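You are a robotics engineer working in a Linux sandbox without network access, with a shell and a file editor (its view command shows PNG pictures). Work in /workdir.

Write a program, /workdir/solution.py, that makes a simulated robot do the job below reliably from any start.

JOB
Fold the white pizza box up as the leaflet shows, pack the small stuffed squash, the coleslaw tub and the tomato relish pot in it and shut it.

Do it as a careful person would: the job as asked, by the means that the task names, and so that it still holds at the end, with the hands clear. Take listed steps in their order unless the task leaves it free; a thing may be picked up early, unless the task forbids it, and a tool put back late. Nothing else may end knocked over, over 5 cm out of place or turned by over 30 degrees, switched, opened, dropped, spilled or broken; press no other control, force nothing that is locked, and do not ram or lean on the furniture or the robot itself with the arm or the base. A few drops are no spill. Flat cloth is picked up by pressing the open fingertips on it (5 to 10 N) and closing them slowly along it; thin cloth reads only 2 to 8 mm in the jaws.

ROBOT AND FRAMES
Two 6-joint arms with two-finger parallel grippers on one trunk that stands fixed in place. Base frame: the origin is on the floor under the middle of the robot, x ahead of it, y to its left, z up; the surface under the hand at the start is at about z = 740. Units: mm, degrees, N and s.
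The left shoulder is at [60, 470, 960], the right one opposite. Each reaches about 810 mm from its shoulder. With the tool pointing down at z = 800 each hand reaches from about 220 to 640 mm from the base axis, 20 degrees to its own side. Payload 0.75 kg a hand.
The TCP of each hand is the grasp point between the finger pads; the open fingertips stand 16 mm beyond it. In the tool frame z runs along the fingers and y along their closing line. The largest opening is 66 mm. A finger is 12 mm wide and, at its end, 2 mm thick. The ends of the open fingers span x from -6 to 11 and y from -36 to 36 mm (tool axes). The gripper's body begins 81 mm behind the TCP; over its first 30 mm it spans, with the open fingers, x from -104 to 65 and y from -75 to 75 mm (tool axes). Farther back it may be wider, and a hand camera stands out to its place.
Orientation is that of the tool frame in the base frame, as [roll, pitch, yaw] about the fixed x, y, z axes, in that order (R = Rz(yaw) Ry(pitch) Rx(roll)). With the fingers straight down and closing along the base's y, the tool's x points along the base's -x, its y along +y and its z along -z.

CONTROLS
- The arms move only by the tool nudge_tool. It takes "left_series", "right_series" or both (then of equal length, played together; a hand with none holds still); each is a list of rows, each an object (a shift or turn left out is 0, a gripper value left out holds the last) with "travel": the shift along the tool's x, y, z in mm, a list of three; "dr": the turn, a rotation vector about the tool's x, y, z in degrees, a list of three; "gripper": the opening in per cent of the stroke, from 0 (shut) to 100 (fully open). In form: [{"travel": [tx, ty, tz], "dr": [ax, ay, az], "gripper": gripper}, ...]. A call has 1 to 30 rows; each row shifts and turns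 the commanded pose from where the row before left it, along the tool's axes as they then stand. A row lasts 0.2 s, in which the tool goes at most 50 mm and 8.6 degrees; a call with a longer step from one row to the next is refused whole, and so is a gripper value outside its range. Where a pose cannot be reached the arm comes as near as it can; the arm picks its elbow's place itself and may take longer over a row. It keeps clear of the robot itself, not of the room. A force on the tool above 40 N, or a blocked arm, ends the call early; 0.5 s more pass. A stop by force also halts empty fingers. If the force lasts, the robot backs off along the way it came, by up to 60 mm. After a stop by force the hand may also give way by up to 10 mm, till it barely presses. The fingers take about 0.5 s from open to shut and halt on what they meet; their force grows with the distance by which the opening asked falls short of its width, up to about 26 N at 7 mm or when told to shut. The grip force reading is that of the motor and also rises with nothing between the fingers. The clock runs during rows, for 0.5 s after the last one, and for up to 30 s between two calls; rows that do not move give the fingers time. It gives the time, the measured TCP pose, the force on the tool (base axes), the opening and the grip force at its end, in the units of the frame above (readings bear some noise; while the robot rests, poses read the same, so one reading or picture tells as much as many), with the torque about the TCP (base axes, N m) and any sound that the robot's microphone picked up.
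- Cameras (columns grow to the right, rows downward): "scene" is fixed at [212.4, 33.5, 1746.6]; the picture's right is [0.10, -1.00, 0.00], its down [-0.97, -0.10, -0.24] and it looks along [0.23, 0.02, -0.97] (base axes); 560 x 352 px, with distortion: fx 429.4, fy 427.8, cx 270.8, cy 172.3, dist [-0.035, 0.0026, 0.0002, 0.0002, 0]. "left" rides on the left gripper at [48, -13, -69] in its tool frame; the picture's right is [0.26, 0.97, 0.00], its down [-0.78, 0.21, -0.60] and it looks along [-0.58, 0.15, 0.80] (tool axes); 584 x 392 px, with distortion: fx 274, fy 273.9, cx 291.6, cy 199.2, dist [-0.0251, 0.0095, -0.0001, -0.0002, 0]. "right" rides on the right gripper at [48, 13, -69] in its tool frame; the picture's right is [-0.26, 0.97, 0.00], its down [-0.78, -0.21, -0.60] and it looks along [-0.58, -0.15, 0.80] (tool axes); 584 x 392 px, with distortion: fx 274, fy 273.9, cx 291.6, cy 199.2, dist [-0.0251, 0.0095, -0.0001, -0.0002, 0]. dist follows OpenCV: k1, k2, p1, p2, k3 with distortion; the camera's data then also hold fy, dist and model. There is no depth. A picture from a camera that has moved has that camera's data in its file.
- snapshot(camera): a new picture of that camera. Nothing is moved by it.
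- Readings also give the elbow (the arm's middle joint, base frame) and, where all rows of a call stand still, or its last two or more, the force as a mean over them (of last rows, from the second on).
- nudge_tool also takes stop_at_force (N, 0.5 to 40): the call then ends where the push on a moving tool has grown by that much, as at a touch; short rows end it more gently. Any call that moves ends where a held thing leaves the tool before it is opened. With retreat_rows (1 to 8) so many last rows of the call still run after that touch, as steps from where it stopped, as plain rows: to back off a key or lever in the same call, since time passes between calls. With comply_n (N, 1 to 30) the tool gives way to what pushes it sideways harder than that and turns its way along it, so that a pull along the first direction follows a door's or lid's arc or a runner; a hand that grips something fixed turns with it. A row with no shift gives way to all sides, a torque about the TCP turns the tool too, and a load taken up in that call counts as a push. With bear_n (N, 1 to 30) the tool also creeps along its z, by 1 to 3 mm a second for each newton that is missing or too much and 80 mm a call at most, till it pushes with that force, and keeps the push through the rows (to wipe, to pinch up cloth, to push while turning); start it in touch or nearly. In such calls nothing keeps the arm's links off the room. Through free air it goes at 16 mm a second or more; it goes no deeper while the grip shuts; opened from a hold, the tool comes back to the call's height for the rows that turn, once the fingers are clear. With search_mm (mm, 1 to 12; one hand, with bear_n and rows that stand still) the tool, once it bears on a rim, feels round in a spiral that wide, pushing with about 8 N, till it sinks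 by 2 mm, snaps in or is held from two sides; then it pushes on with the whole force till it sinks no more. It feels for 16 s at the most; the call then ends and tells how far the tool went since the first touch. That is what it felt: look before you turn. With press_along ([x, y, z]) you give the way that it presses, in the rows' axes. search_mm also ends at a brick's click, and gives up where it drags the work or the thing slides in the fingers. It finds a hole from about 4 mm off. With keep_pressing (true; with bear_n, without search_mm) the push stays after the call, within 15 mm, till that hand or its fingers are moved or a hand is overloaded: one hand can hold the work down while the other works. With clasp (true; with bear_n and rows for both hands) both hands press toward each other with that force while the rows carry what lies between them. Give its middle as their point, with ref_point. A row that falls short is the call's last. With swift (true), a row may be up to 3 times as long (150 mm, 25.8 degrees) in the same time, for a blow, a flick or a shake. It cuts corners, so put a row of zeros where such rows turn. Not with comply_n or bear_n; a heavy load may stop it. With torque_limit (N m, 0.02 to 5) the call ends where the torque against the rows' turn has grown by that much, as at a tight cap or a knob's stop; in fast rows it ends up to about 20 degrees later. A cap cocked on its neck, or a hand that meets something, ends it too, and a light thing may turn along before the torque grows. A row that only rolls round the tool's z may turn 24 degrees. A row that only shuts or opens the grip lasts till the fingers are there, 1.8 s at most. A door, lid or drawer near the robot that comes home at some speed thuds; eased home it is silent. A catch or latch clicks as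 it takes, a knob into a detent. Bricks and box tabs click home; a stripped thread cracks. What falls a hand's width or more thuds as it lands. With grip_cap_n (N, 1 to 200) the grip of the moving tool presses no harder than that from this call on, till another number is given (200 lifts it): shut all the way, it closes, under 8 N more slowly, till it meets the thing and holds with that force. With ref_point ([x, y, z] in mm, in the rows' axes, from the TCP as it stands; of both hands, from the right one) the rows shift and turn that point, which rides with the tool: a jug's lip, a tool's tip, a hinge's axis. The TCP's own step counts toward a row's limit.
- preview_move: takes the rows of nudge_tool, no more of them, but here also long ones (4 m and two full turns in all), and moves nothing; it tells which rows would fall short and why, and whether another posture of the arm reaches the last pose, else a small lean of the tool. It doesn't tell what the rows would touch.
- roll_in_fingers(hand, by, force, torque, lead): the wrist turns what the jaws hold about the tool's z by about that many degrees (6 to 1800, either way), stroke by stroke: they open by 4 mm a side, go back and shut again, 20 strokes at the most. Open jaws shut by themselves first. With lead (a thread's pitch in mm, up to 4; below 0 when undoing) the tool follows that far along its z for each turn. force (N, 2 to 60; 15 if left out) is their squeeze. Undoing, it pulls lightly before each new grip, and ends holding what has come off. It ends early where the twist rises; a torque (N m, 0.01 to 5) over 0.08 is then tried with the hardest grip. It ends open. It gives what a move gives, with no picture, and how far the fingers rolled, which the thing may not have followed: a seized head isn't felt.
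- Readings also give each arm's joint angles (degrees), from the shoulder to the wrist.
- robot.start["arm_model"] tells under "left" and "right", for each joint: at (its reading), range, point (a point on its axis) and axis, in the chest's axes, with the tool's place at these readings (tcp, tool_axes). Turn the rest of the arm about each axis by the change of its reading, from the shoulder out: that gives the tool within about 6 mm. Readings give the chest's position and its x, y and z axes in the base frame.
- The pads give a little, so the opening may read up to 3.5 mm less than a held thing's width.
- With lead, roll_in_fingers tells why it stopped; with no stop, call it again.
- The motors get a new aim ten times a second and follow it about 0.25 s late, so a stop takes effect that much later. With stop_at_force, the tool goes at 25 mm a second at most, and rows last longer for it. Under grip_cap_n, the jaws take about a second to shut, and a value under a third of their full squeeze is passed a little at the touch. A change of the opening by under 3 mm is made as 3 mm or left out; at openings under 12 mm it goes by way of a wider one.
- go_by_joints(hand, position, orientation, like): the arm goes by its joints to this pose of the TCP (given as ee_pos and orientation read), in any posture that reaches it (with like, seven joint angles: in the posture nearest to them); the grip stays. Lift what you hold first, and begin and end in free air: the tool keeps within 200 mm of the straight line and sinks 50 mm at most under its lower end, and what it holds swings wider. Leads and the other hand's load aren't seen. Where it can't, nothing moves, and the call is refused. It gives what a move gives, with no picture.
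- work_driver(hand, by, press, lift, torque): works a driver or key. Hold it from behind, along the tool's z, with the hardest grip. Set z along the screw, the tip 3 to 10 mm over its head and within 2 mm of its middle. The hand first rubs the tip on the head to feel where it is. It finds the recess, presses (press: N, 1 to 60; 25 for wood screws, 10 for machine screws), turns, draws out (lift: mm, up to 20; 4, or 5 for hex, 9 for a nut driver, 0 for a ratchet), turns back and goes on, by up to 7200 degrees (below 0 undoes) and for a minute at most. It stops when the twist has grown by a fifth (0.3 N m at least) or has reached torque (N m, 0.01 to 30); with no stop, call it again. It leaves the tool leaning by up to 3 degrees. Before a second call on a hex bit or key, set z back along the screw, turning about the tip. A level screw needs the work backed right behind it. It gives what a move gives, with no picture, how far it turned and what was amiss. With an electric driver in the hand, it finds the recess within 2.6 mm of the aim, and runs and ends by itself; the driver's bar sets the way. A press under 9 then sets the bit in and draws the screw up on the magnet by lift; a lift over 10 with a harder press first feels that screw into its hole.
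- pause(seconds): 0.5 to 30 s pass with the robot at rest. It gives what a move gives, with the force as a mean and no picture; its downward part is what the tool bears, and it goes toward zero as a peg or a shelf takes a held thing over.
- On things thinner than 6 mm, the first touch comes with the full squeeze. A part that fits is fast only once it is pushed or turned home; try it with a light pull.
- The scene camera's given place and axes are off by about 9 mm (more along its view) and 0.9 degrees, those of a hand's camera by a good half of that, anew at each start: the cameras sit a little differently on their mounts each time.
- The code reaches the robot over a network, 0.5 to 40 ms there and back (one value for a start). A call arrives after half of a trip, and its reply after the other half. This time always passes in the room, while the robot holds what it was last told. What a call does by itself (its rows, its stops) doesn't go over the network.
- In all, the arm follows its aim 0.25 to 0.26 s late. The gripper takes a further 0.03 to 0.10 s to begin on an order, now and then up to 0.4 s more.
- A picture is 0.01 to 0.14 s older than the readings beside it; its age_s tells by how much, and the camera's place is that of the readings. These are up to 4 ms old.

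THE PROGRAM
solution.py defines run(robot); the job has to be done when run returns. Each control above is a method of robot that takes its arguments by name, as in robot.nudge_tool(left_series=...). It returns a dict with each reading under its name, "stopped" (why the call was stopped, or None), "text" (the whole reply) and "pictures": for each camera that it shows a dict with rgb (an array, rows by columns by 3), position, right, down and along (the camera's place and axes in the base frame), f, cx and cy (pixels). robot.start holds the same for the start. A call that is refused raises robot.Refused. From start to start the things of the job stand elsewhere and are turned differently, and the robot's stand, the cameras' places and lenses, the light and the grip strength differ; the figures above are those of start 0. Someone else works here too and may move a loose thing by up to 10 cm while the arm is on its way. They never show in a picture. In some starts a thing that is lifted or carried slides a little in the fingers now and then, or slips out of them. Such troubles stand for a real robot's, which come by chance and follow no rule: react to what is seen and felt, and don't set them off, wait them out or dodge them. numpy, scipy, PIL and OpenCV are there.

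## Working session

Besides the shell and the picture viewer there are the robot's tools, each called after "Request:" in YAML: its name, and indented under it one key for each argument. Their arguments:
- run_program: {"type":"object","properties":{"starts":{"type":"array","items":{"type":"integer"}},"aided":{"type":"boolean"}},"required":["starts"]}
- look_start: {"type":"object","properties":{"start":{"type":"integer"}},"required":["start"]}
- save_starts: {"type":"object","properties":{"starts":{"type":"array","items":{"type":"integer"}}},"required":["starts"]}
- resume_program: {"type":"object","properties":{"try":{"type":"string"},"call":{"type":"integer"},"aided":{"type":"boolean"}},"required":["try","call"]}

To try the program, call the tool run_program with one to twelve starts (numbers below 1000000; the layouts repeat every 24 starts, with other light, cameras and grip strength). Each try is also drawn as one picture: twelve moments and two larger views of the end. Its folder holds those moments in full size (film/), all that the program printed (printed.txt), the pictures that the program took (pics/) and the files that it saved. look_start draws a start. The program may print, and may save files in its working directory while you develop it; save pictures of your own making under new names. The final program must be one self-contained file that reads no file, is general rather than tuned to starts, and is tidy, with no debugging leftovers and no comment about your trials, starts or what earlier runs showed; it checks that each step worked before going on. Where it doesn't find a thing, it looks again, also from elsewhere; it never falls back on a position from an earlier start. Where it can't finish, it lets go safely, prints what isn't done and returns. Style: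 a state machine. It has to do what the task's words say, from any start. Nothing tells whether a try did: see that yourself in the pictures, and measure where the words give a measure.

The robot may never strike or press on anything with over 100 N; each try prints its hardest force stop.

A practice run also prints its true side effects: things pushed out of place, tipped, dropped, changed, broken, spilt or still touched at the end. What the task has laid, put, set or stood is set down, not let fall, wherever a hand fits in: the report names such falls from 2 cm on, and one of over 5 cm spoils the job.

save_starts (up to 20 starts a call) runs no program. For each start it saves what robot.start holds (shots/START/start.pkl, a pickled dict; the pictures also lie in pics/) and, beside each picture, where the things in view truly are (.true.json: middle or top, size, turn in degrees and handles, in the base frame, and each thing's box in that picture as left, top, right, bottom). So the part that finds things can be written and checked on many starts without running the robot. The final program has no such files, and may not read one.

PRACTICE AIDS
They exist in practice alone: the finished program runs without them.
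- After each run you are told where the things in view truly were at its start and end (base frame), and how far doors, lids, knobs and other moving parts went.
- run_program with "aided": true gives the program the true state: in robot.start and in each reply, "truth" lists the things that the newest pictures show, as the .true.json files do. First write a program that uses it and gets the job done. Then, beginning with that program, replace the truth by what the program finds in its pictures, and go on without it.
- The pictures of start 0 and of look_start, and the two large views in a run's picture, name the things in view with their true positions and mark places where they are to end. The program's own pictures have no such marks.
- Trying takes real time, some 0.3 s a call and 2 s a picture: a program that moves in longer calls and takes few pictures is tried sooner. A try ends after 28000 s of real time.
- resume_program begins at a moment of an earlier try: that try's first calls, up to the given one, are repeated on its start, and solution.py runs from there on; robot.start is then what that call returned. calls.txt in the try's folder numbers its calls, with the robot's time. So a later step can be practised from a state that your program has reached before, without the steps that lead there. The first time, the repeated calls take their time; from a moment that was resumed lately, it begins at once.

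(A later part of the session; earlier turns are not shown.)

```bash
cd /workdir; wc -l src/*; cat build.sh
```

```text
    93 src/a_geom.py
   356 src/b_arm.py
   187 src/c_card.py
   264 src/d_see.py
   123 src/e_room.py
   404 src/f_work.py
   371 src/g_fold.py
   185 src/h_lid.py
   269 src/i_pack.py
   125 src/j_main.py
  2377 total
#!/bin/bash
# build.sh [dev file]: core.py = library for offline tests; solution.py = library (+ dev hook)
cd /workdir; cat src/*.py > dev/core.py; cat src/*.py ${1:+dev/$1.py} > solution.py
```

```bash
cd /workdir; cat src/g_fold.py
```

```text
# ---------------------------------------------------------------- folding

class Crease(NamedTuple):
    """How a panel is bent up. Card springs back by about half, so it is bent well past where it is to rest."""
    panel: int
    length: float
    places: tuple  # along the crease
    rest: float  # the least angle at which it has to stay
    goal: float  # of a stroke
    hold: float = 0
    sweep: tuple = ()  # goal, radius and hold of the stroke that folds a panel over once it stands
    beside: tuple = ()
    first: tuple = (30, 12)  # tilt and squeeze of the first stroke, in which only friction holds the edge
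    squeeze: float = 9


FRONT_EARS = (NEAR_FRONT_EAR, FAR_FRONT_EAR)
SIDE_CREASES = [Crease(side, 48.6, (0, -45, 45), 79, 132, 0, (165, 30, 8), (EARS[sx, -1], EARS[sx, 1]))
                for sx, side in SIDES.items()]
# Squeezed harder, the roll buckles at the inner wall's crease instead.
ROLL_CREASE = Crease(TOP, 53, (-10, 15), 71, 135, 2, (150, 28, 3), (INNER, *FRONT_EARS), (44, 8), 8)
# The stroke that takes the front wall upright has to begin from well up.
WALL_CREASE = Crease(FRONT, 51, (-10, 15), 25, 66, beside=(TOP, INNER, NEAR_SIDE, FAR_SIDE, *FRONT_EARS))
UPRIGHT_CREASE = WALL_CREASE._replace(rest=43, goal=86, hold=22)
LID_CREASES = [*(Crease(wing, 40.2, (0, -25, 25), 41, 88, 5) for wing in WINGS.values()),
               Crease(FLAP, 40.5, (0, -45, 45), 97, 125, 0, (178, 27, 10))]


class Stroke(Step):
    """The open fingers straddle a crease: the inner one holds the card down, the outer one takes the panel's edge up."""
    PRESS, STEEPEST, DEEPEST = 25, 47, 46
    ASIDE = 6

    def __init__(self, crease, along, finger):
        panel = PANELS[crease.panel]
        self.crease, self.finger = crease, finger
        self.out, self.axis = panel.out, np.cross(panel.out, Z)
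        self.middle = panel.crease + along * self.axis + Z * CARD / 2
        self.inset = 14  # of the inner fingertip, from the crease
        self.keys, self.spots = {1: [self.way(-7, OPEN, aside=self.ASIDE / 2)]}, [self.middle + self.out * (crease.length + 5)]
        self.inset = 40
        self.keys[1] += [self.way(0, OPEN, up=75), self.way(24, 50), self.way(self.STEEPEST, 40)]

    @classmethod
    def options(cls, crease):
        return [cls(crease, along, finger) for along in crease.places for finger in (1, -1)]

    def way(self, tilt, width, press=0, up=0, aside=0, grip=None):
        return Way(self.middle + self.out * (aside - self.inset) + Z * up, turn(self.axis * tilt) @ frame(-Z, self.out * self.finger),
                   width, -self.finger, -Z * press - self.out * 2 * (press > 20), grip)

    def widest(self, rest):
        """The inset at which the outer finger just clears the edge of a panel at this angle."""
        return OPEN - self.crease.length * (cosd(rest) - .1 * sind(rest))

    def span(self, angle, tilt):
        """The opening with the panel at this angle and its edge on the outer finger, which tapers."""
        length, inset = self.crease.length, self.inset
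        height = length * sind(angle - tilt) - inset * sind(tilt)
        return inset * cosd(tilt) + length * cosd(angle - tilt) - .1 * height + CARD / 2 * abs(sind(angle - tilt))

    def carried(self, rest, tilt):
        """The panel's angle if its edge stays where it first met the outer finger."""
        return tilt + np.degrees(np.arcsin(np.minimum(1, self.inset * sind(tilt) / self.crease.length + sind(rest))))

    def carry_out(self, work):
        hand, crease = work.right, self.crease
        self.inset = min(self.widest(work.box.angles[crease.panel]) - 4, self.DEEPEST)
        work.approach(hand, self.way(0, OPEN, up=work.ceiling(), aside=self.ASIDE))
        level = self.land(work)
        rest = work.box.angles[crease.panel]
        if crease.sweep and rest > 52:
            reached = self.sweep(work, *crease.sweep)
            for ear in set(crease.beside) & set(EARS.values()) if crease in SIDE_CREASES else ():
                work.box = work.box.bent(ear, -9, 5)  # splayed by the floor
        else:
            reached = self.bend(work, rest, level)
        self.straighten(work, rest)
        work.expect(crease.panel, max(rest, .58 * (reached - 8)), crease.beside)
        work.withdraw(hand, [self.way(3, OPEN), self.way(3, OPEN, up=5, aside=-4),
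                             self.way(0, OPEN, up=work.ceiling() + 10, aside=-4)], [crease.panel])

    def land(self, work):
        """Set the inner fingertip down and check where; returns the tilt at which the stroke begins."""
        hand, aside = work.right, self.ASIDE
        for _ in range(3):
            rest = work.box.angles[self.crease.panel]
            self.inset = min(self.widest(rest) - 4, self.DEEPEST)
            if rest < 7:
                work.home_in(hand, work.placed([self.way(-2, OPEN, up=16, aside=aside), self.way(-7, OPEN, up=11)]))
                level = self.rock(work)
            else:
                work.home_in(hand, work.placed([self.way(0, OPEN, up=10, aside=aside), self.way(0, OPEN, up=6)]))
                work.touch(hand, self.way(0, OPEN, 16))
                level = 0
            work.see(hand, [HELD])
            self.inset = (self.middle - work.box.local(hand.tip(-self.finger))) @ self.out
            if 4 < self.inset < self.widest(work.box.angles[self.crease.panel]) + 1 and (rest >= 7 or level < -.6):
                work.bear(hand, work.placed([self.way(level, OPEN, self.PRESS)]))
                return level
            work.move(hand, work.placed([self.way(0, OPEN), self.way(0, OPEN, up=10)]))
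            aside = 0
        raise Setback("the fingers do not come down across the crease")

    def rock(self, work):
        """Touch the table with the outer fingertip and the card with the inner; returns the tilt at which both touch."""
        hand = work.right
        work.bear(hand, work.placed([self.way(-7, OPEN, up=5), self.way(-7, OPEN, 20, up=5)]))
        outer = hand.tip(self.finger)[2]
        work.bear(hand, work.placed([self.way(1, OPEN, 20)]))
        inner = hand.tip(-self.finger)[2]
        hand.raised(TABLE + CARD - inner)
        return np.degrees((outer - inner) / OPEN)

    def bend(self, work, rest, level):
        """Pinch the edge and lean inward about the inner fingertip; returns about how far the panel got."""
        hand, goal = work.right, self.crease.goal
        steepest, squeeze = self.crease.first if rest < 7 else (self.STEEPEST, self.crease.squeeze)
        tilts, slack = np.arange(10, steepest + 1), np.clip(self.inset, 6, 11)
        top = tilts[min(np.searchsorted(self.carried(rest, tilts), goal), len(tilts) - 1)]
        ways = []
        for tilt in np.linspace(level, top, 10):
            angle = min(goal, self.carried(rest, tilt), tilt + max(45, rest + (goal - top - rest) * tilt / top))
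            width = self.span(angle, tilt)
            ways.append(self.way(tilt, width - 2 * bool(ways), self.PRESS, grip=max(width - slack, self.span(goal, tilt) - 3)))
        work.bear(hand, work.placed(ways[:1] * 3), grip_cap_n=squeeze)
        if not work.bear(hand, work.placed(ways[1:])):
            return (rest + angle) / 2
        if goal > 100 and angle > top + 42:
            widths = np.linspace(hand.opening, self.span(goal, top), 5)[[1, 2, 3, 4, 4]]
            work.move(hand, work.placed([self.way(top, width, self.PRESS) for width in widths]), swing=6, grip_cap_n=14)
            angle = goal
        if self.crease.hold and angle > goal - 10:
            work.wait(self.crease.hold)
        return angle

    def sweep(self, work, goal, radius, hold):
        """Fold a standing panel over with the outer fingertip on its face."""
        poses = [(15, 62), (28, 54)]
        for angle in np.linspace(110, goal, 6):
            out, up = self.inset + radius * cosd(angle) + 2.4 * sind(angle), radius * sind(angle) - 2.4 * cosd(angle) - 1.4
            poses.append((min(self.STEEPEST, atand(up, out)), np.hypot(out, up)))
        if work.bear(work.right, work.placed([self.way(*pose, self.PRESS - 2) for pose in poses]), grip_cap_n=200):
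            work.wait(hold)
            work.move(work.right, work.placed([self.way(tilt, width + 3, 18) for tilt, width in poses[-2:0:-1]]))
        return goal

    def straighten(self, work, rest):
        """Let the panel spring back and stand the hand upright again, still holding the card down."""
        hand = work.right
        along = hand.pose()[1][:, 2] @ work.box.axes
        top, width = max(atand(along @ self.out, -along[2]), 1), hand.opening
        ways = [self.way(top, width, 20, grip=width + 4)]
        for share in np.linspace(1, 0, int(top / 8) + 2)[1:]:
            ways.append(self.way(top * share, OPEN - max(0, 62 - width) * share ** (4 if rest < 7 else 1.4), 18))
        work.move(hand, work.placed(ways))


class WallStroke(Stroke):
    """The front wall is raised by its top corner. Once it is upright, the inner finger eases the roll back open a little."""
    STEEPEST, ASIDE = 45, 12

    def bend(self, work, rest, level):
        reached, hand = super().bend(work, rest, level), work.right
        for side in SIDES.values():
            work.box = work.box.bent(side, min(work.box.angles[side], 78), 5)  # the ears ride up on the wall
        if reached > 76:
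            ways = work.placed([self.way(tilt, self.span(reached + 2 * (tilt < 20), tilt), self.PRESS)
                                for tilt in (40, 33, 26, 19, 12, 6, 3)])
            if work.bear(hand, ways[:4], each=2, grip_cap_n=10) and work.bear(hand, ways[4:], each=2, grip_cap_n=14):
                work.wait(8)
            work.box = work.box.bent(TOP, 64, 5)
        return reached


class Orbit(Step):
    """One fingertip holds the floor down near a corner while the other goes round it and pushes the ear in, low down.

    Places are given from the corner: along the flat ear, inward, and with a lean that keeps the finger off the ear's top.
    """
    ANCHOR, PRESS, HOLD, REST = (-30, 25), 23, 3, 66
    PATH = [(12, -26, 6), (29, -4, 14), (30, 4, 14), (29, 12, 14), (25.5, 20, 12), (20, 26.5, 9), (12.5, 32, 6),
            (4, 35, 3), (-5.5, 36, 0), (-16, 33.5, 0)]
    BACK = [(-5.5, 36, 0), (4, 36, 0), (22, 25, 0)]

    def __init__(self, corner, finger):
        self.corner, self.finger = corner, finger
        self.keys = {1: [self.way(self.PATH[0], up=75)] + [self.way(place) for place in self.PATH[:2] + self.PATH[3::3]]}
        self.spots = [self.keys[1][1].point]

    @classmethod
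    def options(cls, corner):
        return [cls(corner, finger) for finger in (1, -1)]

    def way(self, place, press=0, up=0):
        (sx, sy), (along, inward, leaning) = self.corner, place
        anchor = vec(sx * (SIDE_X - self.ANCHOR[1]), sy * (EAR_Y + self.ANCHOR[0]), CARD)
        span = vec(-sx * (inward - self.ANCHOR[1]), sy * (along - self.ANCHOR[0]), 0)
        closing, onward = unit(span), sx * sy * np.cross(Z, unit(span))
        if np.cross(self.finger * closing, -Z) @ onward < 0:
            leaning *= 1.6
        axes = turn(np.cross(closing, Z) * 4.5) @ frame(onward * sind(leaning) - Z * cosd(leaning), self.finger * closing)
        return Way(anchor + Z * (up + 5 * sind(leaning)), axes, min(OPEN, norm(span)), -self.finger, -Z * press)

    def carry_out(self, work):
        hand, ear, first, last = work.right, EARS[self.corner], self.PATH[0], self.BACK[-1]
        work.approach(hand, self.way(first, up=work.ceiling()))
        work.home_in(hand, work.placed([self.way(first, up=8)]))
        work.touch(hand, self.way(first, 16))
        if work.move(hand, work.placed([self.way(place, self.PRESS) for place in self.PATH]), grip_cap_n=200):
            work.wait(self.HOLD)
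        work.move(hand, work.placed([self.way(place, self.PRESS - 4) for place in self.BACK]))
        work.expect(ear, self.REST, [SIDES[self.corner[0]]])
        above = self.way(last, up=work.ceiling())
        work.withdraw(hand, [self.way(last), above, above._replace(width=OPEN)], [ear])


class SecondOrbit(Orbit):
    """A back ear is folded almost onto its side, so that it stays square and the back wall can rise behind it."""
    ANCHOR, PRESS, HOLD, REST = (-22, 63), 20, 5, 99
    PATH = [(37, 32, 0), (24, 33, 0), (10, 35, 0), (-5, 35, 0), (-18, 32, 0), (-28, 27, 0), (-32, 24, 0)]
    BACK = [(-28, 27, 0), (-18, 32, 0), (-5, 35, 0), (10, 35, 0), (22, 33, 0)]


class Lock(Step):
    """Push the front wall upright, roll its inner wall over the ears and squeeze the tabs into their slots."""
    DRIFTS, REACH = (0, 55, 105), 33

    def __init__(self, x, finger):
        self.x, self.finger = x, finger
        self.keys = {1: [self.way(122, 110, -20, OPEN), self.way(30, 50, -20, OPEN), self.way(10, 45, 18, 50),
                         self.way(25, 10, 12, 30)]}

    @classmethod
    def options(cls):
        return [cls(-10, 1), cls(10, -1)]

    def way(self, y, z, tilt, width, press=0, pull=0, outer=False, grip=None):
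        """A waypoint of the inner fingertip, or of the outer one."""
        return Way(vec(self.x, y, z), about(0, tilt) @ frame(-Z, Y * self.finger), width,
                   self.finger if outer else -self.finger, -Z * press - Y * pull, grip)

    def go(self, work, *ways, **options):
        return work.move(work.right, work.placed(ways), step=6, swing=6, **options)

    def where(self, work, outer=False):
        return work.box.local(work.right.tip(self.finger if outer else -self.finger))[1:]

    def carry_out(self, work):
        hand = work.right
        if front_stands(work.box):
            work.approach(hand, self.way(WALL_Y + 8, 110, 0, OPEN, outer=True))
            work.glide(hand, work.placed([self.way(WALL_Y + 8, 20, 0, OPEN, outer=True)]))
        else:
            work.approach(hand, self.way(*self.first_touch(work.box) + (13, 45), -20, OPEN))
            if not (self.push_up(work) and self.free_ears(work) and self.roll_over(work)):
                self.give_up(work)
                return
        clicked = self.seat(work) or self.seat(work)
        work.box = work.box.moved(work.box.axes @ Y * (self.where(work, outer=True)[0] - WALL_Y - 5))
        rising = self.way(WALL_Y + 6, 110, 0, hand.opening, outer=True)
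        if clicked:
            work.box = self.standing(work.box, 96.5, 1.5)
            work.withdraw(hand, [rising, rising._replace(width=OPEN)], [FRONT])
        else:
            work.move(hand, work.placed([rising, rising._replace(width=OPEN)]), free=True)
            work.decide(hand, [self.standing(work.box, 100, 4), self.standing(work.box, 68, 8),
                               self.loose(work.box.moved(work.box.axes @ Y * -20), 25)])

    def give_up(self, work):
        """Let the walls spring back."""
        y, z = self.where(work)
        work.box = self.loose(work.box.moved(work.box.axes @ Y * (y - 52)), 4)
        work.withdraw(work.right, [self.way(52, z + 4, -15, OPEN), self.way(80, 85, -15, OPEN), self.way(95, 115, -10, OPEN)], [FRONT])

    @staticmethod
    def standing(box, inner, doubt):
        for panel in (FRONT, *SIDES.values(), *FRONT_EARS):
            box = box.bent(panel, 89.3, 1.5)
        return box.bent(TOP, 131 - inner / 2, doubt).bent(INNER, inner, doubt)

    @staticmethod
    def loose(box, inner):
        for panel, angle in (*((side, 86) for side in SIDES.values()), *((ear, 80) for ear in FRONT_EARS)):
            box = box.bent(panel, angle, 6)
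        return box.bent(FRONT, 44, 12).bent(TOP, 72, 8).bent(INNER, inner, 3 + inner / 3)

    def first_touch(self, box):
        """A point of the inner wall that leaves the fingertip room to slide toward its edge."""
        wall, inner = box.angles[FRONT], box.angles[[FRONT, TOP, INNER]].sum()
        return vec(WALL_Y + WALL * cosd(wall) + self.REACH * cosd(inner) + 2.4 * sind(inner),
                   CARD / 2 + WALL * sind(wall) + self.REACH * sind(inner) - 2.4 * cosd(inner))

    def push_up(self, work):
        """The inner fingertip draws the box along by the inner wall while it takes that down onto the ears.

        This raises the front wall; tells whether it came up far enough.
        """
        y, z = self.first_touch(work.box)
        work.home_in(work.right, work.placed([self.way(y + 11, z + 1, -20, OPEN)]), within=2.5)
        self.go(work, self.way(y - 2, z - 1, -20, OPEN), self.way(y - 29, z - 4, -20, OPEN, 1, 1), self.way(y - 48, 62, -20, OPEN, 2, 1),
                self.way(y - 67, 58, -17, OPEN, 3, 2), grip_cap_n=200)
        self.go(work, self.way(y - 80, 55, -15, OPEN, 4, 3), self.way(y - 88, 52.5, -12, OPEN, 6, 3))
        self.go(work, self.way(y - 90, 52, -12, OPEN, 13, 4))
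        if self.where(work)[1] > 51:
            self.go(work, self.way(y - 97, 55, -12, OPEN, 6, 4), self.way(y - 107, 51, -12, OPEN, 14, 5))
        return 40 < self.where(work)[1] < 53

    def free_ears(self, work):
        """The outer fingertip feels for the wall's top and holds it, while the inner one lets the ears spring back.

        Tells whether the wall stayed up.
        """
        hand = work.right
        y, z = self.where(work)
        hand.settle(-Z * 14)
        self.go(work, *(self.way(y, z, -12, width, 14, 2) for width in (60, 54, 48, 42, 36, 30, 26, 26, 26)), grip_cap_n=4)
        (y, z), span = self.where(work), hand.opening
        if span < 29:
            return False
        hand.settle(hand.aim.push)
        over, onto = np.degrees((vec(58, 50.5) - z) / span)
        self.go(work, self.way(y, z, -12, span + 4, 14, 2, grip=span + 4), self.way(y, z, over, span + 4, 14, 2))
        self.go(work, *[self.way(y, z, over, span - 5, 14, 2)] * 2, self.way(y, z, onto, span - 5, 16, 2), grip_cap_n=200)
        y, z = self.where(work, outer=True)
        self.go(work, self.way(y, z, onto - 3, span - 5, 24, 6, True), self.way(y - 3, z, -12, span - 5, 24, 9, True))
        if self.where(work, outer=True)[1] < min(z - 3.5, 46.5):
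            return False
        self.go(work, *[self.way(y - 7, z, -17, self.REACH, 24, 9, True)] * 2)
        if self.where(work, outer=True)[1] < min(z - 3.5, 46.5):
            return False
        self.go(work, self.way(y - 7, z, 0, self.REACH, 22, 7, True), self.way(y - 7, z, 8, self.REACH, 18, 5, True))
        return True

    def roll_over(self, work):
        """The outer finger steps off the top to hang outside, and the inner one takes the inner wall down to it.

        Tells whether nothing was in the way.
        """
        hand = work.right
        (y, z), width = self.where(work), hand.opening
        hand.settle(-Z * 14)
        self.go(work, self.way(y, z - 2, 18, width, 13, 2), *[self.way(y, z - 2, 18, width + 16, 13, 2)] * 2,
                self.way(y, z - 4, 0, width + 12, 13, 2))
        (y, z), radius = self.where(work), width - 3
        hinge = y + np.sqrt(max(1, radius ** 2 - (WALL + CARD - z) ** 2))
        for angle, tilt, press, slack in ((210, 0, 13, 2), (220, 1, 13, 1), (230, 2, 12, 0), (240, 2, 11, -1),
                                          (250, 3, 9, -2), (260, 4, 7, -2)):
            inward, down = -radius * cosd(angle) - 1.4 * sind(angle), -radius * sind(angle) + 1.4 * cosd(angle)
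            self.go(work, self.way(hinge - inward, WALL + CARD / 2 - down, tilt, 8.2 + inward + slack, press))
            if work.overloaded:
                return False
        return True

    def seat(self, work):
        """The tabs jam on the floor short of their slots; rocking the squeezed wall walks them on.

        They sink in when it is let go; tells whether they were heard to.
        """
        hand, work.heard = work.right, ""
        y = self.where(work, outer=True)[0]
        for tilts in ((5, 5, 5, 5), *[(13, 13, -5, -5, 5)] * 9):
            self.go(work, *(self.way(y, 20, tilt, 12, outer=True, grip=0) for tilt in tilts), grip_cap_n=200)
            if hand.opening < 9.4 or "click" in work.heard:
                break
        self.go(work, *[self.way(y, 13, 3, 12, outer=True, grip=0)] * 2)
        y, z = self.where(work, outer=True)
        self.go(work, *[self.way(y + 4, z, 3, 30 if hand.opening < 11.5 else 50, outer=True)] * 3)
        return "click" in work.heard
```

```bash
cd /workdir; cat src/j_main.py
```

```text
# ---------------------------------------------------------------- the job

class Job:
    """The state machine. A state looks at what is left to do, does one piece of it and names the state that follows."""

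    PATIENCE = 18

    def __init__(self, robot):
        self.work = Workplace(robot)

    def run(self, state="survey"):
        visits = collections.Counter()
        while state != "done":
            visits[state] += 1
            if visits[state] > self.PATIENCE:
                print(f"Not done: the job got no further than '{state.replace('_', ' ')}'.")
                break
            try:
                state = getattr(self, state)()
                self.work.setbacks = 0
            except (Setback, self.work.robot.Refused, ValueError, cv2.error) as trouble:
                print(f"{state.replace('_', ' ')}: {trouble}")
                visits[state] += 1
                self.work.setbacks += 1
                self.work.let_go()

    def step(self, tasks, later=()):
        """Carry out a step for one of the tasks; tells whether there was any."""
        if tasks:
            step = self.work.choose(tasks, later)
            if not step:
                raise Setback("there is no room to work at the box")
            self.work.enlist(step.side)
            step.carry_out(self.work)
        return bool(tasks)

    def strokes(self, creases, kind=Stroke):
        """Tasks for the creases that do not stand yet, the most advanced first."""
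        angles = self.work.box.angles
        return [kind.options(crease) for crease in sorted(creases, key=lambda crease: -angles[crease.panel])
                if angles[crease.panel] + angles[INNER] * (crease.panel == TOP) < crease.rest]

    def orbits(self, kind, corners):
        return [kind.options(corner) for corner in corners if self.work.box.angles[EARS[corner]] < kind.REST - 12]

    def survey(self):
        self.work.survey()
        return "raise_sides"

    def raise_sides(self):
        return "raise_sides" if self.step(self.strokes(SIDE_CREASES), self.orbits(Orbit, EARS)) else "turn_ears"

    def turn_ears(self):
        return "turn_ears" if self.step(self.orbits(Orbit, EARS), [Lock.options()]) else "crease_roll"

    def crease_roll(self):
        return "crease_roll" if self.step(self.strokes([ROLL_CREASE]), [Lock.options()]) else "raise_front"

    def raise_front(self):
        return "raise_front" if self.step(self.strokes([WALL_CREASE], WallStroke), [Lock.options()]) else "set_front"

    def set_front(self):
        self.step([WallStroke.options(UPRIGHT_CREASE)], [Lock.options()])
        return "lock_front" if self.work.box.angles[FRONT] > UPRIGHT_CREASE.rest else "raise_front"

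    def lock_front(self):
        if not front_locked(self.work.box):
            self.step([Lock.options()])
        return "square_ears" if front_locked(self.work.box) else "lock_front" if front_stands(self.work.box) else "raise_front"

    def square_ears(self):
        tasks = self.orbits(SecondOrbit, [(-1, -1), (1, -1)])
        return "square_ears" if self.step(tasks, self.strokes(LID_CREASES)) else "bend_flaps"

    def bend_flaps(self):
        later = [RaiseLid.options(self.work.box)]
        return "bend_flaps" if self.step(self.strokes(LID_CREASES), later) else "raise_lid"

    def raise_lid(self):
        if lid_angle(self.work.box) > 62:
            return "pack"
        self.step([RaiseLid.options(self.work.box)])
        return "raise_lid"

    def pack(self):
        work = self.work
        left = [food for food in FOODS if food not in work.packed]
        if not left:
            work.check_packing()
            return "tuck_lid" if len(work.packed) == len(FOODS) else "pack"
        if any(food not in work.items for food in left):
            work.find_food([food for food in left if food not in work.items])
        tasks = [task for task in (Pack.options(work, work.items[food]) for food in left) if task]
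        steps = (work.choose([task], tasks[index + 1:]) for index, task in enumerate(tasks))
        step = next(filter(None, steps), None) or Fetch.option(work, work.items[left[0]])
        if not step:
            work.doubt(work.items[left[0]])
            raise Setback(f"the {left[0].name} is out of reach")
        work.enlist(step.side)
        step.carry_out(work)
        return "pack"

    def tuck_lid(self):
        if lid_angle(self.work.box) > 145:
            return "press_lid"
        self.step([[Clasp(self.work.box)]])
        return "tuck_lid"

    def press_lid(self):
        angle = lid_angle(self.work.box)
        if angle > 174 or angle <= 145:
            return "clear_hands" if angle > 145 else "tuck_lid"
        self.step([Press.options()])
        return "press_lid"

    def clear_hands(self):
        self.work.park(self.work.hands.values(), self.work.ceiling())
        print("The box is folded, packed and shut.")
        return "done"


def run(robot):
    Job(robot).run()
```

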